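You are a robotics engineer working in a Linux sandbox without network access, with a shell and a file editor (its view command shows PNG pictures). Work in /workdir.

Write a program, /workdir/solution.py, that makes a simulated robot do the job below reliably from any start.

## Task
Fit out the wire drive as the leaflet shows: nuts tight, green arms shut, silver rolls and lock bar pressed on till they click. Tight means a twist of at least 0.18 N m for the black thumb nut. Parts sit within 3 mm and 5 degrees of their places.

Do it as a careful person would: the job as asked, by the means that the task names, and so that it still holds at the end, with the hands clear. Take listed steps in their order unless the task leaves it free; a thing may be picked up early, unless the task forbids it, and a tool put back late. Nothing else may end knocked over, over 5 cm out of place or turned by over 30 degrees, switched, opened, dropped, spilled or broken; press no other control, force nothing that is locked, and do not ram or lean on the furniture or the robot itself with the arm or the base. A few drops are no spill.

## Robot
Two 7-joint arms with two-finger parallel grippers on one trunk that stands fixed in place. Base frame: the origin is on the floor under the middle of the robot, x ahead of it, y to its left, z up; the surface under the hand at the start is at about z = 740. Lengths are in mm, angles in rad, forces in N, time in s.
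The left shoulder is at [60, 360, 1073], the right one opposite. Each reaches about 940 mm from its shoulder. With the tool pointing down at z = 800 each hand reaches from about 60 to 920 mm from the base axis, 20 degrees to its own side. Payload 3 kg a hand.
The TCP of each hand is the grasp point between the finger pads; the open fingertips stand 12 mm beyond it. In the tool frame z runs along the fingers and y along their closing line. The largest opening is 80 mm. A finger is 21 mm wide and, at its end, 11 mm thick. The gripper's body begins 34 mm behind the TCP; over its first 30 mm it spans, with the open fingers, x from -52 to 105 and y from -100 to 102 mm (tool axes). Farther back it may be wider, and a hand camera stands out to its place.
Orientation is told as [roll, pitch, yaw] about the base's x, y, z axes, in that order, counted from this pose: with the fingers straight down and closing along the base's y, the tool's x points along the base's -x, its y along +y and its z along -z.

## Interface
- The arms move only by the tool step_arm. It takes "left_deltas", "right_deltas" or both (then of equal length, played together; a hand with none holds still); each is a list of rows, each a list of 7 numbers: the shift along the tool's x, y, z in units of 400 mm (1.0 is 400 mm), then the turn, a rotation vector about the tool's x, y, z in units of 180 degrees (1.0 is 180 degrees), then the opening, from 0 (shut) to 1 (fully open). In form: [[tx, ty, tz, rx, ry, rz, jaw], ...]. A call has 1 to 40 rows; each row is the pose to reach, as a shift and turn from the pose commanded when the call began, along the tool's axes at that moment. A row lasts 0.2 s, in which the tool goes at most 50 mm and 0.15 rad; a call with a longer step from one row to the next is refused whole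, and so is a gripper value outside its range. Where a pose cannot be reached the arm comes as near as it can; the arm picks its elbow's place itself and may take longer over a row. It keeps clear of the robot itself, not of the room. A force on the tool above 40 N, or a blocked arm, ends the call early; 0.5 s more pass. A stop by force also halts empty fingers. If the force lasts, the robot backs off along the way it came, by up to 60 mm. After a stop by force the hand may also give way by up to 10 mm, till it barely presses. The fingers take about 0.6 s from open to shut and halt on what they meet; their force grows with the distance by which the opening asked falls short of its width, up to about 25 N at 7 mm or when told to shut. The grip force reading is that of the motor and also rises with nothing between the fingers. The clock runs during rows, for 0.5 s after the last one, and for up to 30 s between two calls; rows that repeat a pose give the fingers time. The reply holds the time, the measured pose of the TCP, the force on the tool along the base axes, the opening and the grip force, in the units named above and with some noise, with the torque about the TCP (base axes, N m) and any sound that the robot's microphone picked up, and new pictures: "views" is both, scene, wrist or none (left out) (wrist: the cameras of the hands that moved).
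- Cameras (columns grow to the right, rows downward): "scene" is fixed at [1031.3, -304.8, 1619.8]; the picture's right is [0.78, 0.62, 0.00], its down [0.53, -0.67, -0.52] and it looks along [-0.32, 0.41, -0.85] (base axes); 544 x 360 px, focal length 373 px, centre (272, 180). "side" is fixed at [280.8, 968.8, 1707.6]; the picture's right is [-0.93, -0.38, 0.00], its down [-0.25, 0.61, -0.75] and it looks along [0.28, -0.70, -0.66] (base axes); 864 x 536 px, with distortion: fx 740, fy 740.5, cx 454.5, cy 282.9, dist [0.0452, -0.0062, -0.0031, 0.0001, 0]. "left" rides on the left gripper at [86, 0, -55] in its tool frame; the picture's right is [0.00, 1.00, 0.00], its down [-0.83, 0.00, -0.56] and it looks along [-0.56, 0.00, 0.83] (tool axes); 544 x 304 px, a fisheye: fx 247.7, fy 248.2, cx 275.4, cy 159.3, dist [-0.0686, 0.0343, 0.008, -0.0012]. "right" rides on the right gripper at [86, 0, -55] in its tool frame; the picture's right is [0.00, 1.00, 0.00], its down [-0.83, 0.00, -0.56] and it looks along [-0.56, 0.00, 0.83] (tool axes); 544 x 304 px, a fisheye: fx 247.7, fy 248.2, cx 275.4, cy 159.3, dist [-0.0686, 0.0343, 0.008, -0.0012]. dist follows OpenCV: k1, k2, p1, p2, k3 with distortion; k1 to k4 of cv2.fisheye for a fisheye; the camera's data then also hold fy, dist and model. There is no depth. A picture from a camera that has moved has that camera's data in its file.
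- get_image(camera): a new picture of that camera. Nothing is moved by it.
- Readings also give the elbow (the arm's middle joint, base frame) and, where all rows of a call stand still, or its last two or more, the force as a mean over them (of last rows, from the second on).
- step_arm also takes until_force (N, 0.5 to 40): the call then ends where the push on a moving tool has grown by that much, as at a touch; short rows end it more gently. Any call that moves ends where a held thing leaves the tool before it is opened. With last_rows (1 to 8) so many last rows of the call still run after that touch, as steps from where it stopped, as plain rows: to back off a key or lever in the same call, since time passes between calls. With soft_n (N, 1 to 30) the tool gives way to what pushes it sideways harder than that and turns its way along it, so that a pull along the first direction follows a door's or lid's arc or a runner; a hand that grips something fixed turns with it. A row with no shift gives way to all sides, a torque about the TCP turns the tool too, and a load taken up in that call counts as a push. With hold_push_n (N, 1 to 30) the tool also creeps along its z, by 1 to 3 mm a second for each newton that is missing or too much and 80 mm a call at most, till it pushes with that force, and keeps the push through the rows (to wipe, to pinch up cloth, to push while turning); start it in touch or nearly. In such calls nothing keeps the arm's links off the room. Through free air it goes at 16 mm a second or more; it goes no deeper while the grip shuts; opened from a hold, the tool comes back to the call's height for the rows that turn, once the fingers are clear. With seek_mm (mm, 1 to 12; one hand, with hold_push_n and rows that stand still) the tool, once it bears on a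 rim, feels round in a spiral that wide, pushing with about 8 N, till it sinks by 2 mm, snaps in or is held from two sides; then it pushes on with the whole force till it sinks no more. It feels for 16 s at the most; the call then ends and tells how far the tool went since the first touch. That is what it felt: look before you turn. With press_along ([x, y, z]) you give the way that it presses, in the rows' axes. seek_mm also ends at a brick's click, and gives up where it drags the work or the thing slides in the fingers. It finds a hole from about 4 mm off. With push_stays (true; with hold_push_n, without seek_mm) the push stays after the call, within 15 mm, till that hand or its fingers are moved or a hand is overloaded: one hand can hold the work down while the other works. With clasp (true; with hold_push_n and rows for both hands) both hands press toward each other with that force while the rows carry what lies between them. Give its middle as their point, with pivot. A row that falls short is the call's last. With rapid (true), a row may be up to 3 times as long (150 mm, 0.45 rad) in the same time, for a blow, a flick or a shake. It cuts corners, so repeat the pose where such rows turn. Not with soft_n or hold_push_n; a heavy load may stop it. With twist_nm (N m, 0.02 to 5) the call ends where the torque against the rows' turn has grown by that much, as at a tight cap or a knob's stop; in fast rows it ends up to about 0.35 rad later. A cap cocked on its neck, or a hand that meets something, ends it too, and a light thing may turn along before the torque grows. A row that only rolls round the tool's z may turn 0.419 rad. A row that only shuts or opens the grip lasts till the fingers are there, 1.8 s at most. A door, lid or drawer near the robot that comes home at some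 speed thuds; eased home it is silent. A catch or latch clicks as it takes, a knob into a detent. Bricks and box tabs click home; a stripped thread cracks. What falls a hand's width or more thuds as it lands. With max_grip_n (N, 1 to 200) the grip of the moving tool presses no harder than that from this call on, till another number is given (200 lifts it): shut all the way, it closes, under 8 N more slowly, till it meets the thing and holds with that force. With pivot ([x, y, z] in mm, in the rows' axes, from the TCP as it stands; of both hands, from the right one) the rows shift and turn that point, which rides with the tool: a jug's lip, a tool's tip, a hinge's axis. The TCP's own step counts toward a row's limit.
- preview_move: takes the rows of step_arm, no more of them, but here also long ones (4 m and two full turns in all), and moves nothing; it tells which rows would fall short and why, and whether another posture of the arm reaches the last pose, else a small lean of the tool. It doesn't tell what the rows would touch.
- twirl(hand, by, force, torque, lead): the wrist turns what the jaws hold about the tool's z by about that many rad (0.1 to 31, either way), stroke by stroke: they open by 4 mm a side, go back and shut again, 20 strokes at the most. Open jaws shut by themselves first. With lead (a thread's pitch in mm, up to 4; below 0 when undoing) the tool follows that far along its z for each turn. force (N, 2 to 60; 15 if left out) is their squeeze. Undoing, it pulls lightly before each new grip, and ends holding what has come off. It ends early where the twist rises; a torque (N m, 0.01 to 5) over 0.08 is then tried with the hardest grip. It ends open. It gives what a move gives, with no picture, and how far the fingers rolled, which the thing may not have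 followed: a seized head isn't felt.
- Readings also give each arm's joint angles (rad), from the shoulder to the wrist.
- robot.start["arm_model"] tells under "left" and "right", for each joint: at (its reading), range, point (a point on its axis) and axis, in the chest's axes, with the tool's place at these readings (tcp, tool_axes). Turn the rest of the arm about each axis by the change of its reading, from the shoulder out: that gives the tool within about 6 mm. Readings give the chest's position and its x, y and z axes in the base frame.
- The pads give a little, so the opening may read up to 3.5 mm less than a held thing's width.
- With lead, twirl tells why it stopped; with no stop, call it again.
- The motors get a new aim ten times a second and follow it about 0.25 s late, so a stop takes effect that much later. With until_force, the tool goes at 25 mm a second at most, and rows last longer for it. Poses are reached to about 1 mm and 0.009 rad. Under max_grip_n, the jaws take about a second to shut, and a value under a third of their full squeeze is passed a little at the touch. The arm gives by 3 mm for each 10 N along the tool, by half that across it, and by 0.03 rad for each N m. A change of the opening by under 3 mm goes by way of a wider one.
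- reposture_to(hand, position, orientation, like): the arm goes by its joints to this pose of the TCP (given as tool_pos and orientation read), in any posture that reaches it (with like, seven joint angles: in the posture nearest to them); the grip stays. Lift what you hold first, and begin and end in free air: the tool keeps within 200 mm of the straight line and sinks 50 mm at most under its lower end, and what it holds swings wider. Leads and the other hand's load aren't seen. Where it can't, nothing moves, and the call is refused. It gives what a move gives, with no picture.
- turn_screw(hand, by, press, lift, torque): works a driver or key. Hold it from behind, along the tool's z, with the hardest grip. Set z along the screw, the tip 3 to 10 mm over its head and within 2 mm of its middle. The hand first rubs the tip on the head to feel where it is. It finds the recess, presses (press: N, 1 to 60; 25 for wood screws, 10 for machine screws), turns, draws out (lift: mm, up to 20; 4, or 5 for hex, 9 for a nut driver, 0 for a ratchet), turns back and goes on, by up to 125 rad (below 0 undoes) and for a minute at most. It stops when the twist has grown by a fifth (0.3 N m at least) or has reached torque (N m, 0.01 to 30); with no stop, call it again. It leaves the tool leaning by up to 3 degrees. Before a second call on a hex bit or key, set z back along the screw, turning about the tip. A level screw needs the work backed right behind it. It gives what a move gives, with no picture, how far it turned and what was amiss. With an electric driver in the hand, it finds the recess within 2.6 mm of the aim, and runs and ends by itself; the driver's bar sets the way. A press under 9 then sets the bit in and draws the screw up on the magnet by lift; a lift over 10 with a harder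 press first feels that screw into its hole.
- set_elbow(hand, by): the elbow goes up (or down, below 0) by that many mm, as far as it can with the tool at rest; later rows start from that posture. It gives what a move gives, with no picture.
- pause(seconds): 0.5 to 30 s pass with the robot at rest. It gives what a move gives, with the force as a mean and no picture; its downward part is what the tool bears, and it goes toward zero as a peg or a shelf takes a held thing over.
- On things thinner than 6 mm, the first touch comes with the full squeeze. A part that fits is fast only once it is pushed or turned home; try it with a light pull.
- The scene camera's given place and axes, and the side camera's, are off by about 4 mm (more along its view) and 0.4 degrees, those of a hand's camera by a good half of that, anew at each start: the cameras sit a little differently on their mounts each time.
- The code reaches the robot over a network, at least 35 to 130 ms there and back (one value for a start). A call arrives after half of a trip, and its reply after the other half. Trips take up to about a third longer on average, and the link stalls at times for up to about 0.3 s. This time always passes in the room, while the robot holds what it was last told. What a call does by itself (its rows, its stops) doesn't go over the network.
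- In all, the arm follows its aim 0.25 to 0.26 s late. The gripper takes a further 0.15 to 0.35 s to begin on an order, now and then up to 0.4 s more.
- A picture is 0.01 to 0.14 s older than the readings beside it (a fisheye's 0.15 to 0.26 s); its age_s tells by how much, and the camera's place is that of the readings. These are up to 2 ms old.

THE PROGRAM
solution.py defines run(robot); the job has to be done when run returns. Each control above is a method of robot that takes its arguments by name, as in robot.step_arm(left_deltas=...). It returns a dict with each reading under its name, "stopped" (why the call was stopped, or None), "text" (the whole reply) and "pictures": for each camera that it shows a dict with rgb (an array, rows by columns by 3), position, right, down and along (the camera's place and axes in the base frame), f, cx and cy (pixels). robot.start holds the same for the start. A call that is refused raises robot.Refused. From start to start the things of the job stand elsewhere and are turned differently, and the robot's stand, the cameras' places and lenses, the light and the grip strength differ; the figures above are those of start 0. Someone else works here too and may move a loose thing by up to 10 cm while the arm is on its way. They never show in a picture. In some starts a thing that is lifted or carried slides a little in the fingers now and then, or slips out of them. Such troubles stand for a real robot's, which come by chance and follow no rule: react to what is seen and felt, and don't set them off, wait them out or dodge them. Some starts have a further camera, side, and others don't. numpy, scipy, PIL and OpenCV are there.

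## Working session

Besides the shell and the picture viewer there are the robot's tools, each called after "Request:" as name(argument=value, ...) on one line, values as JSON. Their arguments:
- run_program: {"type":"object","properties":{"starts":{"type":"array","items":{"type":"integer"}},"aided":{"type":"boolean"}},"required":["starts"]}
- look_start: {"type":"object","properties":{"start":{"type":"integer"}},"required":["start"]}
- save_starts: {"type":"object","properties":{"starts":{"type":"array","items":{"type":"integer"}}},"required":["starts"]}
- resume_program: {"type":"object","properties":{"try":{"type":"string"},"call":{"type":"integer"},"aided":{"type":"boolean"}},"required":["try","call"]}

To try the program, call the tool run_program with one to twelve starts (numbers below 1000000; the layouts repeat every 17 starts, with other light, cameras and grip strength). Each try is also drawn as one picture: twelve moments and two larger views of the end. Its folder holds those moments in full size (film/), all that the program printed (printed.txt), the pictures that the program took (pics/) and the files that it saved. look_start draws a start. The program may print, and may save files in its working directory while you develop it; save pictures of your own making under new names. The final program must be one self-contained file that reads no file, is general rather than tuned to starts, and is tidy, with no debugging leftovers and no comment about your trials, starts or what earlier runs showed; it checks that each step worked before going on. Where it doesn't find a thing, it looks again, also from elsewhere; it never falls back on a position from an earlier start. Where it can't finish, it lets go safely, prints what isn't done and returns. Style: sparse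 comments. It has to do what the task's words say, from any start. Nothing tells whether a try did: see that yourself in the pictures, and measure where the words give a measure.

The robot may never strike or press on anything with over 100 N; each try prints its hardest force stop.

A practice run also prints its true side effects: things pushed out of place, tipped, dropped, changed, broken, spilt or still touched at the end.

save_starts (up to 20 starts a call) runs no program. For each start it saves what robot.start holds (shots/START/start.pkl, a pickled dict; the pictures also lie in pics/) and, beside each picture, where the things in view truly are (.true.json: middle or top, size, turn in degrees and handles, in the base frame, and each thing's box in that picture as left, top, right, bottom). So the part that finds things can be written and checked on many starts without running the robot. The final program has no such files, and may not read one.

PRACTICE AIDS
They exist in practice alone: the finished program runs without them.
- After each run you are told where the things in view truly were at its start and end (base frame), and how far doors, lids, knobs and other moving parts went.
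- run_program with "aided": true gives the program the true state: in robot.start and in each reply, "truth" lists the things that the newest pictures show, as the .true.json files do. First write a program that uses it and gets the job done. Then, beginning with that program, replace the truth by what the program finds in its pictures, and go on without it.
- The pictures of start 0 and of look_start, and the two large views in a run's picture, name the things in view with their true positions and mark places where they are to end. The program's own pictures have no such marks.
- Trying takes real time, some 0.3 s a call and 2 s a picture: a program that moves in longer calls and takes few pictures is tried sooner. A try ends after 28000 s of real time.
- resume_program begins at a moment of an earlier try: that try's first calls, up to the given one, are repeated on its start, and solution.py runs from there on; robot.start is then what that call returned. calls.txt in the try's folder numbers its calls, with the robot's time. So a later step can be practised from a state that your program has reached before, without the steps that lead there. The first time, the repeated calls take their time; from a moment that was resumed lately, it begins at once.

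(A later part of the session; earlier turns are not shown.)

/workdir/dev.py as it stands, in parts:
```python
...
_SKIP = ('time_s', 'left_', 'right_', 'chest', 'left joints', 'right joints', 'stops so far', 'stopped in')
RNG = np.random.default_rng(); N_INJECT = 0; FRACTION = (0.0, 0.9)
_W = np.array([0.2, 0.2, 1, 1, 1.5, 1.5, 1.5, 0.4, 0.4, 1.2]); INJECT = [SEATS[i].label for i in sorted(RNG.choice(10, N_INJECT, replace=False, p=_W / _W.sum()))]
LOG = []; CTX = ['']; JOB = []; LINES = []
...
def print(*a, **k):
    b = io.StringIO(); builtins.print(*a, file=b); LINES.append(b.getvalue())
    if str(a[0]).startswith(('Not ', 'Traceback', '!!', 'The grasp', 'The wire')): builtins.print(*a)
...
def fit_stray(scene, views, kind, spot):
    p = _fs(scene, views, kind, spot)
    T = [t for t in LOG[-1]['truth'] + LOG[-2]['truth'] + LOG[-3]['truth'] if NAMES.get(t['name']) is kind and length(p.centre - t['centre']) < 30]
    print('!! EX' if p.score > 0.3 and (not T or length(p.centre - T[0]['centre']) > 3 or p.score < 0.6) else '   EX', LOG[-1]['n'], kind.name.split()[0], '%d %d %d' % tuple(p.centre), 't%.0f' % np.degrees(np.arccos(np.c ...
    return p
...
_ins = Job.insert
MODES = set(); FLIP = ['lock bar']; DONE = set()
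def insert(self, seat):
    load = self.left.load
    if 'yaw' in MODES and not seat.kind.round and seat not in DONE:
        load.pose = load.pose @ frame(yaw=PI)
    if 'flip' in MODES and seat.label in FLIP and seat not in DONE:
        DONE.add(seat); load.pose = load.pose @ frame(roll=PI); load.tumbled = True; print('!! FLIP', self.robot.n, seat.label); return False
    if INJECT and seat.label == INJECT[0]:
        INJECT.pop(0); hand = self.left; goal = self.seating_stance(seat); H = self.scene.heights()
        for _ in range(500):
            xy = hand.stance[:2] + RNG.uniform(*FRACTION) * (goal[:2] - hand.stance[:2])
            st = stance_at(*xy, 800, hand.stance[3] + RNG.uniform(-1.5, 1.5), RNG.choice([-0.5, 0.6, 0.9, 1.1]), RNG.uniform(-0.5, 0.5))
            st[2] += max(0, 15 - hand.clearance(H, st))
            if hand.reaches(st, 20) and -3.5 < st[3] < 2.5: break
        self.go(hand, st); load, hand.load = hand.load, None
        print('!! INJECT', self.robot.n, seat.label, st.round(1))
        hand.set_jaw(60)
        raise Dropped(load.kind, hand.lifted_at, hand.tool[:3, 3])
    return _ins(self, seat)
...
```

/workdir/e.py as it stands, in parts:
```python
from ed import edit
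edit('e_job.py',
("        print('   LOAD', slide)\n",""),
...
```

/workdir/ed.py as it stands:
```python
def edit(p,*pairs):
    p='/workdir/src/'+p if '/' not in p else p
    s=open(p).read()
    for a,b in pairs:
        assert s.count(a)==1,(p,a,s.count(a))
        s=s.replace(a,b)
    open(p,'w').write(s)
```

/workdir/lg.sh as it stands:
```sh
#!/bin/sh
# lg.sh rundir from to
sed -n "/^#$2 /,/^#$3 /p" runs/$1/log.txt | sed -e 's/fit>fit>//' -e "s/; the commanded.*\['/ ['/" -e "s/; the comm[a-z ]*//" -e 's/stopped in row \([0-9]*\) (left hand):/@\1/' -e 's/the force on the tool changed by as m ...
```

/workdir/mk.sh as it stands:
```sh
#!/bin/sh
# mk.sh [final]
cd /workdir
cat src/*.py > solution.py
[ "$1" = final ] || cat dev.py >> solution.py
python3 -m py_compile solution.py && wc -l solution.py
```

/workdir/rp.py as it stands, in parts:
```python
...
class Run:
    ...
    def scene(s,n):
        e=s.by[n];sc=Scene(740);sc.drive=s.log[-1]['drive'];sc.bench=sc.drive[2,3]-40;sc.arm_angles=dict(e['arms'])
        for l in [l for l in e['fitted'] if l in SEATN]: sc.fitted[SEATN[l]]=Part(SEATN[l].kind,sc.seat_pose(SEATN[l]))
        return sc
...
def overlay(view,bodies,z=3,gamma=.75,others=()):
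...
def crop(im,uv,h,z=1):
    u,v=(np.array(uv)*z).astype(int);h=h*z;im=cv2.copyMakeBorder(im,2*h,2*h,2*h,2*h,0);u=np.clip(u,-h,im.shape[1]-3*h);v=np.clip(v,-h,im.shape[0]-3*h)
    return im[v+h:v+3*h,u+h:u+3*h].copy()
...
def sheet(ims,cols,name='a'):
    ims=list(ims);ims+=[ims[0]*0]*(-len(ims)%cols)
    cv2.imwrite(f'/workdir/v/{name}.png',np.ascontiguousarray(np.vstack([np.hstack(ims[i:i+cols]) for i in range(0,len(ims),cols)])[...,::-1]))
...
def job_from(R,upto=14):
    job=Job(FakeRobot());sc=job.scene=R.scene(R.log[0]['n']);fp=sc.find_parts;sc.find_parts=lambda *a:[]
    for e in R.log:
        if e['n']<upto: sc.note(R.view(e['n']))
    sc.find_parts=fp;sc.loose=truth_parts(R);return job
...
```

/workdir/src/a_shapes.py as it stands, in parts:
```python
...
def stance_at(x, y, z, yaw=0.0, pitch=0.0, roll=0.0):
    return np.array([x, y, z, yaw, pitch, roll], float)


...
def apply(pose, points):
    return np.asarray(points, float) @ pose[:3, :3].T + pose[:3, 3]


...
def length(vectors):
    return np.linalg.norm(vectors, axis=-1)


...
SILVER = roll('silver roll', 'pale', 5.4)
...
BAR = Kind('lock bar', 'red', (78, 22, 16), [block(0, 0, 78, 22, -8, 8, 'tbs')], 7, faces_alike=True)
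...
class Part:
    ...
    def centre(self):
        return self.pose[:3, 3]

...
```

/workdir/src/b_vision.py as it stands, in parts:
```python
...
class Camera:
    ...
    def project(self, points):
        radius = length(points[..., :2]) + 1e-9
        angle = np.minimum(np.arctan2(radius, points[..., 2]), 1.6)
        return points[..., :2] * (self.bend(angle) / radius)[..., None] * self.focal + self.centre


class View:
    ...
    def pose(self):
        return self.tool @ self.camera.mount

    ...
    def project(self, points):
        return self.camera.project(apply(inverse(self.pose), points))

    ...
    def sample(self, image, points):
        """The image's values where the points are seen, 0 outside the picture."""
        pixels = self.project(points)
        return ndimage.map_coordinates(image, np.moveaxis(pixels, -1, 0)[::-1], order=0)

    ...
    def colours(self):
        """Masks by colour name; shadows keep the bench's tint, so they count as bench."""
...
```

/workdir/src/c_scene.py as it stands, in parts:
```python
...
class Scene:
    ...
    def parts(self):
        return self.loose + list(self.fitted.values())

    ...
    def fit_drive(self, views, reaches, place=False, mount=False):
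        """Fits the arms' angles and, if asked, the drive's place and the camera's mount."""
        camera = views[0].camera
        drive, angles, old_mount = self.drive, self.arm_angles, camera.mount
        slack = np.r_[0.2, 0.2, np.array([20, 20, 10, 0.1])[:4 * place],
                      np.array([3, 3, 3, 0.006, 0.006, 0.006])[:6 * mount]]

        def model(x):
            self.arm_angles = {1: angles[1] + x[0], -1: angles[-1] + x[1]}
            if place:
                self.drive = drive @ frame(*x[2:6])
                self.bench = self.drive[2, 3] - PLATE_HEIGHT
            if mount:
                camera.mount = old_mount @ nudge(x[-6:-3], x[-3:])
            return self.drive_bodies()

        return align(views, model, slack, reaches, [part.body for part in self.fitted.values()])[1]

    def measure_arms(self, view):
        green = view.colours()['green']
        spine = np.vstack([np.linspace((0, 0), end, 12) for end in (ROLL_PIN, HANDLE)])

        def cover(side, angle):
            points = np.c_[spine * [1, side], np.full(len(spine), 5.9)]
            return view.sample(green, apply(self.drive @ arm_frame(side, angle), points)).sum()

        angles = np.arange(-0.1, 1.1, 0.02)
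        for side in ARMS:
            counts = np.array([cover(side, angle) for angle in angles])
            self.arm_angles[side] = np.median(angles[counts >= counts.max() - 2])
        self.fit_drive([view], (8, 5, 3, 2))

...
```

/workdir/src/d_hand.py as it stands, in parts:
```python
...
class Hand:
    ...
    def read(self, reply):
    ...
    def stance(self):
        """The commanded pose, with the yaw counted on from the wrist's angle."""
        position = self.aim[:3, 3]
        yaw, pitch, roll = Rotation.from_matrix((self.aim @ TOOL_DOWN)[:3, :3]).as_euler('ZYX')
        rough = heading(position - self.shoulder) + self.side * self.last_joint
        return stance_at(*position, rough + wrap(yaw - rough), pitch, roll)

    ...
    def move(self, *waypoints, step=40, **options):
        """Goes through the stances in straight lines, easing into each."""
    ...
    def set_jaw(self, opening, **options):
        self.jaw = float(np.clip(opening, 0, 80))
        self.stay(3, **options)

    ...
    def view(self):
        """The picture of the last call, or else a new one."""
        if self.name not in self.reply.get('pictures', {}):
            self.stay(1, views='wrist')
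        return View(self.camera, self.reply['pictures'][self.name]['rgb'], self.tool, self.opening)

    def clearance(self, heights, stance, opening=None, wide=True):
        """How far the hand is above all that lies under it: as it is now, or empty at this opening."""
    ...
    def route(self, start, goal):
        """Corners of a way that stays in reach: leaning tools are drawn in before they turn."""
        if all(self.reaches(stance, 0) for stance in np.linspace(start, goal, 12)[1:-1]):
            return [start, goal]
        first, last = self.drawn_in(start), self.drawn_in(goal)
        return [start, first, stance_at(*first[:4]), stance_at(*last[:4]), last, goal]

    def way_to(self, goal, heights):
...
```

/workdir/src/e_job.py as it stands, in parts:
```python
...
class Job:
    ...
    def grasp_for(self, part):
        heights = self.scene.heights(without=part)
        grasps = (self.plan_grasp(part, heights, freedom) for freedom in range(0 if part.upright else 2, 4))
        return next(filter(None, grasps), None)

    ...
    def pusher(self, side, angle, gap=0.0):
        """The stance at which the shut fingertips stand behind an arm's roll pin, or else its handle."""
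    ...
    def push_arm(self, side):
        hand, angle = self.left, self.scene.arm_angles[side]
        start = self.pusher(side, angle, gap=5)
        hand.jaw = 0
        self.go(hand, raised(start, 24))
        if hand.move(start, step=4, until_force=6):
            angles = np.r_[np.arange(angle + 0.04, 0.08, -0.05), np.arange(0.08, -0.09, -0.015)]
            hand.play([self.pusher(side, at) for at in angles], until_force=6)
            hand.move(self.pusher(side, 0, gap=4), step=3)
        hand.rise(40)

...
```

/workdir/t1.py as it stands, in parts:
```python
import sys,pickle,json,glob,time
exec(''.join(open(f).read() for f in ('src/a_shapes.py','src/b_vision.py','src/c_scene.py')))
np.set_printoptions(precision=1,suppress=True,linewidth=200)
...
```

```bash
cd /workdir && ./mk.sh final >/dev/null; for r in 044_start336 044_start302 044_start353; do grep -B4 "The grasp of a yellow" runs/$r/log.txt | sed -e 's/fit>fit>//' -e 's/>travel>move//' | cut -c1-270; echo; done; ./lg.sh 044_start353 196 249 175 | grep -v "SAW\|LOAD\|examine>look_from\|EVENT" | sed -e 's/{views: wrist}//' -e 's/ j80.0//' | cut -c1-170
```

```text
#116 634 l fetch>pick>go  p[793.7, 268.7, 823.8] o[-0.004, 0.002, 2.456] j41.1 F[-0.3, -0.1, -0.6] E1059  ['left hand out of reach, approached as far as the arm can: row 17 (row 17: joint 7 at its end (1 is at the shoulder); short by 7.0 mm and 0.017 rad)']
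#117 634 l fetch>pick>go>travel>lift_elbow {'by': 250} p[793.7, 268.4, 824.1] o[-0.002, 0.003, 2.454] j41.1 F[0.3, -0.3, -0.9] E1067  ['left hand out of reach, approached as far as the arm can: row 1']
#118 635 l fetch>pick>go  p[793.1, 267.4, 821.5] o[-0.002, 0.003, 2.454] j41.1 F[0.1, 0.5, 0.2] E1065  ['left hand out of reach, approached as far as the arm can: row 1 (row 1: joint 7 at its end (1 is at the shoulder); short by 17.0 mm and 0.017 rad)']
#119 636 l fetch>pick>go  p[793.0, 266.3, 819.6] o[-0.002, 0.003, 2.454] j41.1 F[0.2, -1.5, -0.6] E1061  ['left hand out of reach, approached as far as the arm can: row 1 (row 1: joint 7 at its end (1 is at the shoulder); short by 15.0 mm and 0.017 rad)']
The grasp of a yellow guide failed

#111 626 l fetch>pick>go  p[793.0, 273.7, 824.1] o[0.0, 0.001, 2.455] j41.0 F[1.1, -0.2, 0.0] E1069  ['left hand out of reach, approached as far as the arm can: row 16 (row 16: joint 7 at its end (1 is at the shoulder); short by 3.0 mm and 0.017 rad)']
#112 626 l fetch>pick>go>travel>lift_elbow {'by': 250} p[793.2, 274.0, 824.1] o[0.0, 0.001, 2.455] j41.0 F[0.2, 0.9, 0.0] E1072  ['left hand out of reach, approached as far as the arm can: row 1']
#113 628 l fetch>pick>go  p[792.9, 271.7, 822.0] o[0.0, 0.001, 2.455] j41.0 F[0.3, 1.5, -0.5] E1059  ['left hand out of reach, approached as far as the arm can: row 1 (row 1: joint 7 at its end (1 is at the shoulder); short by 17.0 mm and 0.017 rad)']
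#114 629 l fetch>pick>go  p[792.6, 270.8, 820.8] o[0.0, 0.001, 2.455] j41.0 F[0.1, -0.4, -0.1] E1064  ['left hand out of reach, approached as far as the arm can: row 1 (row 1: joint 7 at its end (1 is at the shoulder); short by 17.0 mm and 0.017 rad)']
The grasp of a yellow guide failed

#132 718 l fetch>pick>go  p[795.3, 273.9, 823.3] o[0.003, 0.017, 2.473] j41.4 F[-0.8, 0.1, -0.2] E1068  ['left hand out of reach, approached as far as the arm can: row 16 (row 16: joint 7 at its end (1 is at the shoulder); short by 8.0 mm and 0.017 rad)']
#133 719 l fetch>pick>go>travel>lift_elbow {'by': 250} p[795.2, 274.0, 823.4] o[0.003, 0.017, 2.473] j41.4 F[0.2, 0.1, -0.1] E1069  ['left hand out of reach, approached as far as the arm can: row 1']
#134 720 l fetch>pick>go  p[794.5, 271.5, 821.6] o[0.0, 0.01, 2.464] j41.4 F[0.7, 0.2, -1.1] E1064  ['left hand out of reach, approached as far as the arm can: row 3 (row 3: joint 7 at its end (1 is at the shoulder); short by 17.0 mm and 0.017 rad)']
#135 721 l fetch>pick>go  p[794.0, 270.4, 819.6] o[0.0, 0.01, 2.464] j41.4 F[-0.9, 0.5, 0.1] E1062  ['left hand out of reach, approached as far as the arm can: row 2 (row 2: joint 7 at its end (1 is at the shoulder); short by 16.0 mm and 0.017 rad)']
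The grasp of a yellow guide failed

#196 921 l insert>insert>go  p[738.9, 85.0, 844.3] o[0.001, 0.002, 0.0] j0.0 F[0.1, 0.9, -1.2] E1215 @18 the held thing left the tool
The left silver roll slipped out of the fingers
#197 923 l find_fallen>rise>move  p[737.8, 84.9, 899.6] o[0.001, 0.0, 0.0] j0.0 F[-0.5, 0.8, 0.0] E1241  
#198 924 r find_fallen>rise>move  p[428.9, -520.1, 999.7] o[-0.003, -0.002, 0.0] j79.9 F[0.3, 0.4, -0.1] E1398  
#199 928 l find_fallen>hunt>look_from>go>park  p[430.0, 519.8, 1000.1] o[0.0, -0.003, -0.002] j79.7 F[1.1, -0.7, -1.1] E1380  
#200 932 r find_fallen>hunt>look_from>go  p[638.7, -140.3, 898.6] o[-0.003, -0.002, 0.0] j79.9 F[0.7, -0.6, 0.5] E1324  
   EX 207 silver 750 6 797 t138 s0.67 e0 t138
#208 972 l shut_arms>look_from>go  p[749.4, 49.9, 889.5] o[0.0, 0.0, -1.531] j79.7 F[0.2, 0.2, 0.0] E1214  
#209 973 l shut_arms>look_from>go  p[750.2, 50.3, 889.0] o[0.0, 0.0, -1.567] j79.7 F[-0.6, -0.7, -0.1] E1216  
   DRIVE [760.13, 49.98, 779.37] 0.0003 {1: 0.2, -1: 21.6} share 0.72 mount [82.77, -1.42, -49.84]
#210 979 l shut_arms>push_arm>go  p[777.6, 19.8, 827.7] o[0.0, 0.002, 0.037] j0.0 F[-0.1, 1.3, 2.5] E1116  
#211 980 l shut_arms>push_arm>move {until_force: 6} p[777.7, 19.7, 827.7] o[0.002, 0.002, 0.037] j0.0 F[-0.3, 1.1, 1.4] E1116 @3 touch
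#212 982 l shut_arms>push_arm>rise>move  p[777.3, 19.9, 867.7] o[0.0, 0.002, 0.037] j0.0 F[1.4, -0.1, -0.7] E1137  
#213 987 l shut_arms>look_from>go  p[749.7, 49.6, 889.0] o[0.007, 0.0, -1.566] j79.8 F[0.0, 0.3, 0.1] E1215  
   DRIVE [760.13, 49.98, 779.37] 0.0003 {1: -0.1, -1: 21.8} share 0.71 mount [82.77, -1.42, -49.84]
#214 992 l shut_arms>push_arm>go  p[776.8, 19.4, 827.9] o[-0.002, 0.002, 0.033] j0.0 F[0.0, 1.1, 2.5] E1117  
#215 993 l shut_arms>push_arm>move {until_force: 6} p[777.2, 19.2, 827.9] o[-0.002, 0.002, 0.033] j0.0 F[-0.2, 0.2, 1.6] E1117 @3 touch
#216 996 l shut_arms>push_arm>rise>move  p[776.9, 19.7, 867.3] o[-0.002, 0.002, 0.033] j0.0 F[0.8, -0.2, 1.0] E1140  
#217 1000 l shut_arms>look_from>go  p[749.6, 50.9, 888.1] o[0.002, -0.004, -1.567] j80.2 F[0.7, 0.3, 0.0] E1217  
   DRIVE [760.13, 49.98, 779.37] 0.0003 {1: 0.3, -1: 37.8} share 0.72 mount [82.77, -1.42, -49.84]
#218 1005 l shut_arms>push_arm>go  p[793.8, 12.3, 825.3] o[0.004, -0.059, -0.241] j0.0 F[0.0, 0.1, -0.3] E1095  
#219 1007 l shut_arms>push_arm>move {until_force: 6} p[793.8, 12.8, 815.4] o[0.004, -0.059, -0.241] j0.0 F[0.7, -0.5, -0.3] E1090 @4 touch
#220 1009 l shut_arms>push_arm>rise>move  p[794.1, 12.8, 856.0] o[0.003, -0.061, -0.241] j0.0 F[0.4, 0.9, -0.6] E1112  
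#221 1013 l shut_arms>look_from>go  p[750.1, 50.5, 889.2] o[0.002, -0.005, -1.572] j79.7 F[-0.5, -0.3, -0.5] E1215  
   DRIVE [760.13, 49.98, 779.37] 0.0003 {1: -0.0, -1: 37.0} share 0.74 mount [82.77, -1.42, -49.84]
#222 1018 l shut_arms>push_arm>go  p[792.4, 13.3, 826.4] o[0.0, -0.059, -0.232] j0.1 F[0.3, -0.7, -0.7] E1103  
#223 1020 l shut_arms>push_arm>move {until_force: 6} p[793.6, 13.1, 803.3] o[0.0, -0.059, -0.232] j0.1 F[1.5, -1.1, 2.1] E1081  
#224 1021 l shut_arms>push_arm {until_force: 6} p[793.0, 13.2, 802.6] o[0.0, -0.064, -0.26] j0.1 F[3.8, 0.4, 1.0] E1086 @2 touch
#225 1023 l shut_arms>push_arm>move  p[793.9, 13.7, 803.2] o[-0.009, -0.068, -0.152] j0.1 F[4.8, -1.2, 0.0] E1088 @4 the force on the tool passed its limit at 51 N (the r
#226 1026 l shut_arms>push_arm>rise>move  p[794.9, 12.9, 843.9] o[-0.007, -0.067, -0.15] j0.1 F[0.6, 0.4, -0.5] E1113  
#227 1029 l shut_arms>look_from>go  p[750.3, 49.4, 890.1] o[0.002, 0.0, -1.567] F[1.0, 1.0, -0.3] E1216  
   DRIVE [760.13, 49.98, 779.37] 0.0003 {1: -0.1, -1: 21.0} share 0.73 mount [82.77, -1.42, -49.84]
#228 1035 l shut_arms>push_arm>go  p[777.6, 18.7, 827.7] o[0.003, -0.005, 0.056] j0.0 F[0.1, -1.2, 2.8] E1118  
#229 1036 l shut_arms>push_arm>move {until_force: 6} p[777.7, 18.8, 827.8] o[0.004, -0.007, 0.054] j0.0 F[-0.8, 0.9, 1.3] E1120 @3 touch
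#230 1039 l shut_arms>push_arm>rise>move  p[777.6, 19.5, 866.8] o[0.002, -0.007, 0.054] j0.0 F[0.4, -0.9, -0.1] E1140  
#231 1043 l shut_arms>look_from>go  p[750.0, 51.6, 889.5] o[-0.005, 0.002, -1.574] j80.2 F[-0.3, 0.2, -0.1] E1214  
   DRIVE [760.13, 49.98, 779.37] 0.0003 {1: 0.3, -1: 38.0} share 0.73 mount [82.77, -1.42, -49.84]
#232 1048 l shut_arms>push_arm>go  p[793.7, 13.3, 825.7] o[-0.004, -0.054, -0.248] j0.0 F[0.1, -0.8, -0.2] E1095  
#233 1050 l shut_arms>push_arm>move {until_force: 6} p[794.0, 12.5, 802.3] o[-0.004, -0.054, -0.248] j0.0 F[0.4, -0.6, -0.3] E1076  
#234 1051 l shut_arms>push_arm {until_force: 6} p[793.3, 12.5, 801.9] o[-0.004, -0.057, -0.279] j0.0 F[2.1, 0.5, -1.5] E1080 @2 touch
#235 1052 l shut_arms>push_arm>move  p[793.8, 13.0, 802.6] o[-0.007, -0.066, -0.163] j0.0 F[4.0, -2.7, -1.0] E1084 @4 the force on the tool passed its limit at 49 N (the 
#236 1055 l shut_arms>push_arm>rise>move  p[795.5, 12.5, 842.5] o[-0.005, -0.065, -0.159] j0.0 F[-0.4, 0.5, -0.2] E1107  
#237 1059 l shut_arms>look_from>go  p[751.1, 49.9, 889.4] o[-0.002, 0.0, -1.569] j80.3 F[-0.5, -0.4, -0.1] E1217  
   DRIVE [760.13, 49.98, 779.37] 0.0003 {1: 0.1, -1: 36.9} share 0.75 mount [82.77, -1.42, -49.84]
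#238 1064 l shut_arms>push_arm>go  p[793.8, 12.8, 826.0] o[0.005, -0.058, -0.232] j0.0 F[0.3, 0.6, 0.5] E1097  
#239 1066 l shut_arms>push_arm>move {until_force: 6} p[793.6, 12.6, 802.7] o[0.006, -0.06, -0.234] j0.0 F[1.6, -1.7, 2.4] E1078  
#240 1068 l shut_arms>push_arm {until_force: 6} p[792.8, 12.9, 802.5] o[0.0, -0.059, -0.262] j0.0 F[3.6, -1.9, 1.2] E1084 @3 touch
#241 1069 l shut_arms>push_arm>move  p[794.0, 12.7, 802.7] o[-0.007, -0.064, -0.142] j0.0 F[5.0, -2.9, 0.2] E1086 @4 the force on the tool passed its limit at 52 N (the r
#242 1072 l shut_arms>push_arm>rise>move  p[794.9, 12.1, 842.5] o[-0.005, -0.064, -0.138] j0.0 F[-0.7, 0.7, -0.4] E1111  
#243 1076 l shut_arms>look_from>go  p[750.8, 49.9, 889.1] o[0.0, 0.004, -1.562] j79.8 F[0.2, -0.5, -0.8] E1212  
   DRIVE [760.13, 49.98, 779.37] 0.0003 {1: 0.1, -1: 36.3} share 0.73 mount [82.77, -1.42, -49.84]
#244 1081 l shut_arms>push_arm>go  p[793.1, 12.6, 827.6] o[0.0, -0.056, -0.215] j0.0 F[0.3, 0.2, 0.5] E1102  
#245 1082 l shut_arms>push_arm>move {until_force: 6} p[792.7, 13.5, 816.0] o[0.0, -0.056, -0.215] j0.0 F[-0.3, 0.4, 0.9] E1093 @6 touch
#246 1085 l shut_arms>push_arm>rise>move  p[793.1, 13.3, 855.1] o[0.0, -0.056, -0.215] j0.0 F[-0.3, -0.1, -0.1] E1117  
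Not done: left silver roll, right silver roll, lock bar, arms shut; an arm would not shut
#247 1090 l stand_down>park  p[429.2, 519.7, 998.1] o[-0.002, -0.002, -0.002] j79.5 F[-0.4, -0.2, 0.7] E1394  
```

```bash
cd /workdir && cp -r src old/src_041 && python3 - <<'E'
from ed import edit
edit('c_scene.py',
("""        green = view.colours()['green']
        spine =""","""        green_or_hidden = view.colours()['green'] | (view.cover([part.body for part in self.loose]) > 0)
        spine ="""),
("view.sample(green, apply(self.drive @ arm_frame","view.sample(green_or_hidden, apply(self.drive @ arm_frame"),
("reaches, [part.body for part in self.fitted.values()])[1]","reaches, [part.body for part in self.parts()])[1]"))
edit('d_hand.py',
("""        return [start, first, stance_at(*first[:4]), stance_at(*last[:4]), last, goal]
""","""        upright = [stance_at(*corner[:3], self.side * min(self.side * corner[3], 2.1)) for corner in (first, last)]
        return [start, first, *upright, last, goal]
"""))
edit('e_job.py',
("""            hand.move(self.pusher(side, 0, gap=4), step=3)
""","""            hand.move(hand.stance - stance_at(*4 * hand.tool[:3, 0]), step=3)
"""))
E
cat > t39.py <<'E'
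from rp import *
R=Run('044_start353');job=job_from(R);sc=job.scene;s2=R.scene(207);sc.fitted=s2.fitted;sc.arm_angles=s2.arm_angles
ns=[e['n'] for e in R.log if 200<e['n']<=207];print(ns)
sc.loose=[p for p in sc.loose if p.kind is BAR or p.kind is SILVER and p.centre[1]<-200]
vs=[R.view(n) for n in ns[-5:]]
p=fit_stray(sc,vs,SILVER,np.array([750,6,790.]));print(p.centre,p.score,p.pose[:3,2]);sc.loose.append(p)
for e in R.log:
    if e['n']>207 and 'shut_arms' in e['where']:
        sc.measure_arms(R.view(e['n']));print(e['n'],{k:round(np.degrees(a),1) for k,a in sc.arm_angles.items()})
g=job.grasp_for(p);print(g and (g.hand.name,g.stance,g.opening,g.cost))
sheet([crop(overlay(v,[p.body],2),v.project(p.centre),75,2) for v in vs],5)
E
OMP_NUM_THREADS=1 OPENBLAS_NUM_THREADS=1 python3 t39.py
```

```text
[202, 203, 204, 205, 207]
[750.05   6.32 797.72] 0.6583605815234139 [0.67 0.03 0.74]
209 {1: np.float64(0.2), -1: np.float64(0.2)}
213 {1: np.float64(-0.1), -1: np.float64(0.5)}
217 {1: np.float64(0.3), -1: np.float64(1.1)}
221 {1: np.float64(-0.0), -1: np.float64(0.2)}
227 {1: np.float64(-0.1), -1: np.float64(0.1)}
231 {1: np.float64(0.3), -1: np.float64(0.6)}
237 {1: np.float64(0.1), -1: np.float64(0.3)}
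243 {1: np.float64(0.1), -1: np.float64(0.3)}
('left', array([755.04,   6.51, 808.67,  -3.1 ,   0.  ,   0.  ]), np.float64(55.311424110785225), np.float64(2.8113406850739144))
```

View /workdir/v/a.png

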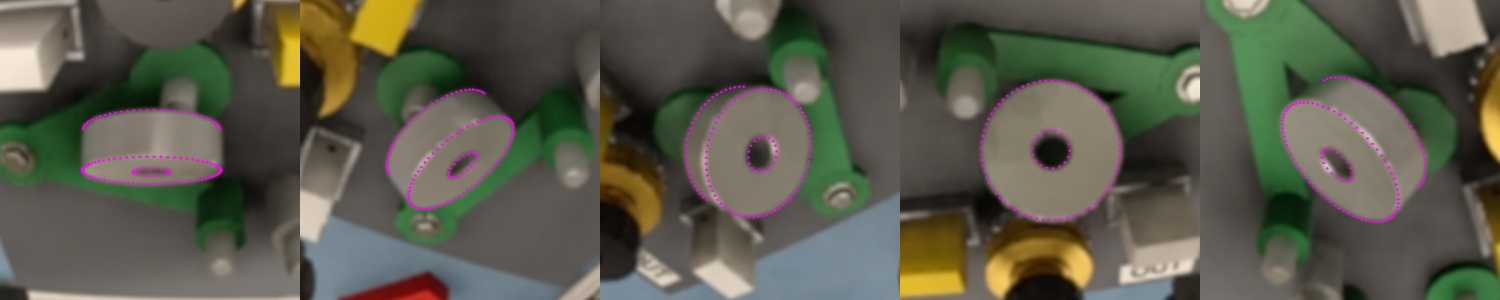

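```bash
cd /workdir && python3 - <<'E'
s=open('dev.py').read()
s=s.replace("N_INJECT = 0","N_INJECT = 2").replace("MODES = set()","MODES = {'over'}")
s=s.replace("_W = np.array([0.2, 0.2, 1, 1, 1.5, 1.5, 1.5, 0.4, 0.4, 1.2])","_W = np.array([0.3, 0.3, 0.3, 0.3, 0.3, 0.5, 0.5, 2, 2, 1.2])")
s=s.replace("""            st[2] += max(0, 15 - hand.clearance(H, st))
""","""            if 'over' in MODES:
                way = hand.stance[:2] - goal[:2]
                st = stance_at(*(goal[:2] + RNG.uniform(0, 110) * way / length(way)), 800, goal[3] + RNG.uniform(-0.3, 0.3))
            st[2] += max(0, 15 - hand.clearance(H, st))
""")
s=s.replace("        hand.set_jaw(60)\n","        hand.set_jaw(hand.opening + 8)\n")
open('dev.py','w').write(s)
E
./mk.sh
```

```text
1858 solution.py
```

Request:
run_program(starts=[404,405,406,407,408,409], aided=true)

```text
start 404: the program ran to its end; ended at 2057 s after 476 calls; force stops 0; side effects: none; picture: runs/045_start404/film.png
truly, at the start (base frame, mm): gold drive roll middle [634.0, 219.0, 746.0], turned -76.0 degrees; gold drive roll middle [583.0, 350.0, 746.0], turned -95.0 degrees; blue wire guide middle [775.0, 308.0, 757.0], turned -124.0 degrees; yellow wire guide middle [939.0, 241.0, 757.0], turned -98.0 degrees; white wire guide middle [806.0, 202.0, 757.0], turned -76.0 degrees; black thumb nut middle [753.0, 255.0, 752.0], turned -75.0 degrees; silver pressure roll middle [639.0, -141.0, 746.0], turned -104.0 degrees; black thumb nut middle [812.0, 377.0, 752.0], turned -80.0 degrees; silver pressure roll middle [601.0, -245.0, 746.0], turned -115.0 degrees; red lock bar middle [782.0, -169.0, 748.0], turned -123.0 degrees; left pressure arm middle [789.0, 112.0, 787.0], turned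 to 45.0 degrees (shut 0.0, open 45.0); right pressure arm middle [789.0, -12.0, 787.0], turned to 45.0 degrees (shut 0.0, open 45.0)
truly, at the end (base frame, mm): gold drive roll middle [695.0, 14.0, 792.0], turned -115.0 degrees; gold drive roll middle [695.0, 86.0, 792.0], turned -135.0 degrees; blue wire guide middle [715.0, 128.0, 797.0], turned -90.0 degrees; yellow wire guide middle [715.0, 50.0, 797.0], turned -90.0 degrees; white wire guide middle [715.0, -28.0, 797.0], turned -90.0 degrees; black thumb nut middle [694.0, 86.0, 810.0], turned -137.0 degrees; silver pressure roll middle [735.0, 86.0, 792.0], turned -44.0 degrees; black thumb nut middle [694.0, 14.0, 810.0], turned -147.0 degrees; silver pressure roll middle [763.0, 52.0, 800.0], turned -72.0 degrees; red lock bar middle [782.0, -169.0, 748.0], turned -123.0 degrees
truly, parts that move: left pressure arm turns from 0 (shut) to 45 (open) degrees: 45 at the start, -0 to 45 on the way, -0 at the end; right pressure arm turns from 0 (shut) to 45 (open) degrees: 45 at the start, -0 to 45 on the way, -0 at the end
!! INJECT 206 right silver roll [720.9 -13.2 850.8   0.3   0.    0. ]
!! EX 312 silver 685 144 785 t0 s0.30 ?
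Not done: right silver roll, lock bar; no silver roll was found within reach
cpu 317 wall 1565 pics 250

start 405: the program ran to its end; ended at 1130 s after 226 calls; force stops 0; side effects: none; picture: runs/045_start405/film.png
truly, at the start (base frame, mm): gold drive roll middle [649.0, 187.0, 746.0], turned -111.0 degrees; gold drive roll middle [705.0, 348.0, 746.0], turned -67.0 degrees; blue wire guide middle [827.0, 383.0, 757.0], turned -90.0 degrees; yellow wire guide middle [847.0, 204.0, 757.0], turned -62.0 degrees; white wire guide middle [828.0, 263.0, 757.0], turned -51.0 degrees; black thumb nut middle [760.0, 267.0, 752.0], turned -99.0 degrees; silver pressure roll middle [608.0, -69.0, 746.0], turned -103.0 degrees; black thumb nut middle [683.0, 260.0, 752.0], turned -92.0 degrees; silver pressure roll middle [727.0, -188.0, 746.0], turned -85.0 degrees; red lock bar middle [793.0, -132.0, 748.0], turned -106.0 degrees; right pressure arm middle [789.0, -12.0, 787.0], turned to 45.0 degrees (shut 0.0, open 45.0); left pressure arm middle [789.0, 112.0, 787.0], turned to 45.0 degrees (shut 0.0, open 45.0)
truly, at the end (base frame, mm): gold drive roll middle [694.0, 14.0, 792.0], turned -153.0 degrees; gold drive roll middle [695.0, 86.0, 792.0], turned -107.0 degrees; blue wire guide middle [715.0, 128.0, 797.0], turned -90.0 degrees; yellow wire guide middle [847.0, 204.0, 757.0], turned -62.0 degrees; white wire guide middle [741.0, 9.0, 786.0], turned -144.0 degrees; black thumb nut middle [694.0, 86.0, 810.0], turned -162.0 degrees; silver pressure roll middle [608.0, -69.0, 746.0], turned -103.0 degrees; black thumb nut middle [695.0, 14.0, 810.0], turned -156.0 degrees; silver pressure roll middle [727.0, -188.0,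 746.0], turned -85.0 degrees; red lock bar middle [793.0, -132.0, 748.0], turned -106.0 degrees
truly, parts that move: right pressure arm turns from 0 (shut) to 45 (open) degrees: 45 at the start, 45 to 45 on the way, 45 at the end; left pressure arm turns from 0 (shut) to 45 (open) degrees: 45 at the start, 45 to 45 on the way, 45 at the end
The grasp of a gold roll failed
!! INJECT 154 white guide [723.5   1.8 849.1  -1.4   0.    0. ]
The grasp of a white guide failed
Not done: white guide, yellow guide, left silver roll, right silver roll, lock bar, arms shut; no white guide was found within reach
cpu 323 wall 1130 pics 95

start 406: the program ran to its end; ended at 1708 s after 398 calls; force stops 0; side effects: none; picture: runs/045_start406/film.png
truly, at the start (base frame, mm): gold drive roll middle [677.0, 241.0, 746.0], turned -120.0 degrees; gold drive roll middle [689.0, 310.0, 746.0], turned -66.0 degrees; blue wire guide middle [860.0, 417.0, 757.0], turned -118.0 degrees; yellow wire guide middle [814.0, 284.0, 757.0], turned -109.0 degrees; white wire guide middle [774.0, 267.0, 757.0], turned -83.0 degrees; black thumb nut middle [736.0, 234.0, 752.0], turned -87.0 degrees; silver pressure roll middle [668.0, -131.0, 746.0], turned -103.0 degrees; black thumb nut middle [770.0, 318.0, 752.0], turned -101.0 degrees; silver pressure roll middle [693.0, -275.0, 746.0], turned -71.0 degrees; red lock bar middle [767.0, -148.0, 748.0], turned -102.0 degrees; right pressure arm middle [789.0, -12.0, 787.0], turned to 45.0 degrees (shut 0.0, open 45.0); left pressure arm middle [789.0, 112.0, 787.0], turned to 45.0 degrees (shut 0.0, open 45.0)
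truly, at the end (base frame, mm): gold drive roll middle [695.0, 86.0, 792.0], turned -160.0 degrees; gold drive roll middle [695.0, 14.0, 792.0], turned -106.0 degrees; blue wire guide middle [715.0, 128.0, 797.0], turned -90.0 degrees; yellow wire guide middle [715.0, 53.0, 800.0], turned -90.0 degrees; white wire guide middle [715.0, -28.0, 797.0], turned -90.0 degrees; black thumb nut middle [694.0, 86.0, 810.0], turned -108.0 degrees; silver pressure roll middle [736.0, 86.0, 792.0], turned -77.0 degrees; black thumb nut middle [695.0, 14.0, 810.0], turned -162.0 degrees; silver pressure roll middle [736.0, 14.0, 792.0], turned -19.0 degrees; red lock bar middle [779.0, 50.0, 812.0], turned -90.0 degrees
truly, parts that move: right pressure arm turns from 0 (shut) to 45 (open) degrees: 45 at the start, -0 to 45 on the way, 0.2 at the end; left pressure arm turns from 0 (shut) to 45 (open) degrees: 45 at the start, -0 to 45 on the way, 0.3 at the end
!! INJECT 113 yellow guide [745.2 121.1 840.5  -1.4   0.    0. ]
!! SET 137 l yellow 805 210 t0
!! INJECT 171 left silver roll [717.8  19.1 851.3   0.    0.    0. ]
!! EX 211 silver 819 53 785 t180 s0.33 ?
!! EX 227 silver 719 21 811 t63 s0.48 e0 t63
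!! EX 263 silver 717 21 812 t67 s0.47 e1 t68
!! SET 276 l silver 686 315 t90
!! EX 283 silver 685 315 759 t90 s0.57 e1 t90
!! SET 295 l silver 687 311 t90
!! EX 301 silver 685 314 759 t90 s0.37 e1 t90
!! SET 309 l silver 686 314 t90
!! EX 315 silver 688 314 759 t90 s0.58 e1 t90
!! SET 328 l silver 685 310 t0
The wire drive is fitted out
cpu 360 wall 1473 pics 182

start 407: the program ran to its end; ended at 2040 s after 464 calls; force stops 0; side effects: none; picture: runs/045_start407/film.png
truly, at the start (base frame, mm): gold drive roll middle [622.0, 239.0, 746.0], turned -56.0 degrees; gold drive roll middle [695.0, 325.0, 746.0], turned -74.0 degrees; blue wire guide middle [750.0, 371.0, 757.0], turned -90.0 degrees; yellow wire guide middle [944.0, 286.0, 757.0], turned -59.0 degrees; white wire guide middle [781.0, 228.0, 757.0], turned -109.0 degrees; black thumb nut middle [735.0, 250.0, 752.0], turned -96.0 degrees; silver pressure roll middle [662.0, -154.0, 746.0], turned -97.0 degrees; black thumb nut middle [794.0, 351.0, 752.0], turned -118.0 degrees; silver pressure roll middle [598.0, -155.0, 746.0], turned -68.0 degrees; red lock bar middle [831.0, -168.0, 748.0], turned -71.0 degrees; right pressure arm middle [789.0, -12.0, 787.0], turned to 45.0 degrees (shut 0.0, open 45.0); left pressure arm middle [789.0, 112.0, 787.0], turned to 45.0 degrees (shut 0.0, open 45.0)
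truly, at the end (base frame, mm): gold drive roll middle [695.0, 14.0, 792.0], turned -101.0 degrees; gold drive roll middle [694.0, 86.0, 792.0], turned -116.0 degrees; blue wire guide middle [715.0, 128.0, 797.0], turned -90.0 degrees; yellow wire guide middle [715.0, 50.0, 797.0], turned -90.0 degrees; white wire guide middle [715.0, -28.0, 797.0], turned -90.0 degrees; black thumb nut middle [694.0, 86.0, 810.0], turned -163.0 degrees; silver pressure roll middle [761.0, -382.0, 760.0], turned -76.0 degrees; black thumb nut middle [694.0, 14.0, 810.0], turned 174.0 degrees; silver pressure roll middle [736.0, 86.0, 792.0], turned 30.0 degrees; red lock bar middle [831.0, -168.0, 748.0], turned -71.0 degrees
truly, parts that move: right pressure arm turns from 0 (shut) to 45 (open) degrees: 45 at the start, -0 to 45 on the way, -0 at the end; left pressure arm turns from 0 (shut) to 45 (open) degrees: 45 at the start, -0 to 45 on the way, 0.7 at the end
!! INJECT 197 left silver roll [694.8   8.2 850.7  -0.1   0.    0. ]
!! EX 218 silver 810 59 784 t180 s0.32 ?
!! EX 246 silver 691 9 826 t1 s0.51 e1 t0
!! EX 288 silver 691 9 827 t0 s0.53 e1 t0
!! INJECT 304 right silver roll [716.9 -35.1 847.9   0.3   0.    0. ]
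!! EX 315 silver 760 -381 758 t90 s0.36 e2 t90
Not done: right silver roll, lock bar; no silver roll was found within reach
cpu 272 wall 1510 pics 236

start 408: the program ran to its end; ended at 1222 s after 303 calls; force stops 0; side effects: none; picture: runs/045_start408/film.png
truly, at the start (base frame, mm): gold drive roll middle [670.0, 233.0, 746.0], turned -106.0 degrees; gold drive roll middle [651.0, 325.0, 746.0], turned -126.0 degrees; blue wire guide middle [817.0, 384.0, 757.0], turned -59.0 degrees; yellow wire guide middle [809.0, 328.0, 757.0], turned -64.0 degrees; white wire guide middle [745.0, 261.0, 757.0], turned -56.0 degrees; black thumb nut middle [633.0, 138.0, 752.0], turned -82.0 degrees; silver pressure roll middle [604.0, -101.0, 746.0], turned -110.0 degrees; black thumb nut middle [898.0, 238.0, 752.0], turned -95.0 degrees; silver pressure roll middle [640.0, -203.0, 746.0], turned -99.0 degrees; red lock bar middle [821.0, -116.0, 748.0], turned -112.0 degrees; right pressure arm middle [789.0, -12.0, 787.0], turned to 45.0 degrees (shut 0.0, open 45.0); left pressure arm middle [789.0, 112.0, 787.0], turned to 45.0 degrees (shut 0.0, open 45.0)
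truly, at the end (base frame, mm): gold drive roll middle [695.0, 86.0, 792.0], turned -146.0 degrees; gold drive roll middle [695.0, 14.0, 792.0], turned -166.0 degrees; blue wire guide middle [715.0, 128.0, 797.0], turned -90.0 degrees; yellow wire guide middle [715.0, 50.0, 797.0], turned -90.0 degrees; white wire guide middle [715.0, -28.0, 797.0], turned -90.0 degrees; black thumb nut middle [694.0, 86.0, 810.0], turned -152.0 degrees; silver pressure roll middle [735.0, 86.0, 792.0], turned -100.0 degrees; black thumb nut middle [694.0, 14.0, 810.0], turned 158.0 degrees; silver pressure roll middle [736.0, 14.0, 792.0], turned -36.0 degrees; red lock bar middle [759.0, 31.0, 802.0], turned -83.0 degrees
truly, parts that move: right pressure arm turns from 0 (shut) to 45 (open) degrees: 45 at the start, -0 to 45 on the way, -0 at the end; left pressure arm turns from 0 (shut) to 45 (open) degrees: 45 at the start, -0 to 45 on the way, -0 at the end
!! INJECT 169 right silver roll [726.8  -1.3 853.7  -0.3   0.    0. ]
!! EX 182 silver 751 3 799 t36 s0.56 e2 t144
!! EX 194 silver 749 3 799 t41 s0.58 e1 t140
!! SET 207 l silver 598 0 t0
!! EX 214 silver 600 0 746 t0 s0.83 ?
!! SLID 219 silver pressure roll off(tool) [ 0.2 -0.1  1. ] tilt 180
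!! INJECT 240 lock bar [760.5  24.4 848.3  -1.6   0.    0. ]
Not done: lock bar, arms shut; an arm would not shut
cpu 144 wall 928 pics 103

start 409: the program ran to its end; ended at 1507 s after 375 calls; force stops 0; side effects: none; picture: runs/045_start409/film.png
truly, at the start (base frame, mm): gold drive roll middle [704.0, 237.0, 746.0], turned -71.0 degrees; gold drive roll middle [761.0, 390.0, 746.0], turned -109.0 degrees; blue wire guide middle [821.0, 396.0, 757.0], turned -90.0 degrees; yellow wire guide middle [769.0, 263.0, 757.0], turned -75.0 degrees; white wire guide middle [825.0, 296.0, 757.0], turned -88.0 degrees; black thumb nut middle [841.0, 194.0, 752.0], turned -119.0 degrees; silver pressure roll middle [606.0, -136.0, 746.0], turned -96.0 degrees; black thumb nut middle [770.0, 326.0, 752.0], turned -105.0 degrees; silver pressure roll middle [726.0, -290.0, 746.0], turned -95.0 degrees; red lock bar middle [820.0, -126.0, 748.0], turned -56.0 degrees; left pressure arm middle [789.0, 112.0, 787.0], turned to 45.0 degrees (shut 0.0, open 45.0); right pressure arm middle [789.0, -12.0, 787.0], turned to 45.0 degrees (shut 0.0, open 45.0)
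truly, at the end (base frame, mm): gold drive roll middle [695.0, 86.0, 792.0], turned -101.0 degrees; gold drive roll middle [695.0, 15.0, 792.0], turned -148.0 degrees; blue wire guide middle [715.0, 128.0, 797.0], turned 90.0 degrees; yellow wire guide middle [715.0, 50.0, 797.0], turned -91.0 degrees; white wire guide middle [715.0, -28.0, 797.0], turned -90.0 degrees; black thumb nut middle [695.0, 14.0, 810.0], turned -163.0 degrees; silver pressure roll middle [735.0, 86.0, 792.0], turned -39.0 degrees; black thumb nut middle [694.0, 86.0, 810.0], turned -166.0 degrees; silver pressure roll middle [736.0, 14.0, 792.0], turned -45.0 degrees; red lock bar middle [779.0, 50.0, 812.0], turned -90.0 degrees
truly, parts that move: left pressure arm turns from 0 (shut) to 45 (open) degrees: 45 at the start, -0 to 45 on the way, -0 at the end; right pressure arm turns from 0 (shut) to 45 (open) degrees: 45 at the start, -0 to 45 on the way, 0.6 at the end
!! INJECT 93 blue guide [732.6 171.2 822.7  -1.8   0.    0. ]
!! SET 118 l blue 668 360 t90
!! SET 140 l blue 666 387 t0
!! INJECT 208 left silver roll [731.4  73.2 852.4  -0.1   0.    0. ]
!! EX 220 silver 726 73 813 t27 s0.57 e1 t27
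!! EX 228 silver 726 73 813 t27 s0.60 e1 t27
!! SET 242 r silver 608 227 t90
!! EX 250 silver 609 226 759 t90 s0.48 e1 t90
!! SET 262 l silver 614 227 t0
!! SLID 282 silver pressure roll off(tool) [ 0.1 -0.3 -1.5] tilt 15
!! SLID 287 silver pressure roll off(tool) [-0.2 -0.4 -0.7] tilt 12
!! SET 291 l silver 590 90 t0
The wire drive is fitted out
cpu 281 wall 1290 pics 139
```

```bash
cd /workdir; ls; ls old; cat mk.sh; wc -l src/*.py; diff -r old/src_041 src
```

```text
G2.pkl
O.pkl
P.pkl
__pycache__
base_exp.py
cam.py
collect.py
dev.py
drops.py
e.py
ed.py
exp.py
geo.py
geo4.py
lg.sh
lib2.py
mk.sh
mke.sh
o0.txt
o1.txt
old
pics
rp.py
runs
sh.py
sh2.py
shots
solution.py
src
start0
t1.py
t10.py
t11.py
t12.py
t13.py
t14.py
t15.py
t16.py
t17.py
t18.py
t19.py
t2.py
t20.py
t21.py
t22.py
t23.py
t24.py
t25.py
t26.py
t27.py
t28.py
t29.py
t3.py
t30.py
t31.py
t32.py
t33.py
t34.py
t35.py
t36.py
t37.py
t38.py
t39.py
t4.py
t5.py
t6.py
t7.py
t8.py
t9.py
un.py
v
vt.py
G.pkl
final_039.py
final_040.py
final_041.py
geo2.py
geo3.py
geo5.py
lib0.py
lib1.py
src_028
src_033
src_038
src_041
src_before_recovery
#!/bin/sh
# mk.sh [final]
cd /workdir
cat src/*.py > solution.py
[ "$1" = final ] || cat dev.py >> solution.py
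python3 -m py_compile solution.py && wc -l solution.py
  314 src/a_shapes.py
  225 src/b_vision.py
  273 src/c_scene.py
  154 src/c_stray.py
  208 src/d_hand.py
  561 src/e_job.py
 1735 total
diff -r old/src_041/c_scene.py src/c_scene.py
163c163
<         return align(views, model, slack, reaches, [part.body for part in self.fitted.values()])[1]
---
>         return align(views, model, slack, reaches, [part.body for part in self.parts()])[1]
166c166
<         green = view.colours()['green']
---
>         green_or_hidden = view.colours()['green'] | (view.cover([part.body for part in self.loose]) > 0)
171c171
<             return view.sample(green, apply(self.drive @ arm_frame(side, angle), points)).sum()
---
>             return view.sample(green_or_hidden, apply(self.drive @ arm_frame(side, angle), points)).sum()
diff -r old/src_041/d_hand.py src/d_hand.py
175c175,176
<         return [start, first, stance_at(*first[:4]), stance_at(*last[:4]), last, goal]
---
>         upright = [stance_at(*corner[:3], self.side * min(self.side * corner[3], 2.1)) for corner in (first, last)]
>         return [start, first, *upright, last, goal]
diff -r old/src_041/e_job.py src/e_job.py
521c521
<             hand.move(self.pusher(side, 0, gap=4), step=3)
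---
>             hand.move(hand.stance - stance_at(*4 * hand.tool[:3, 0]), step=3)
```

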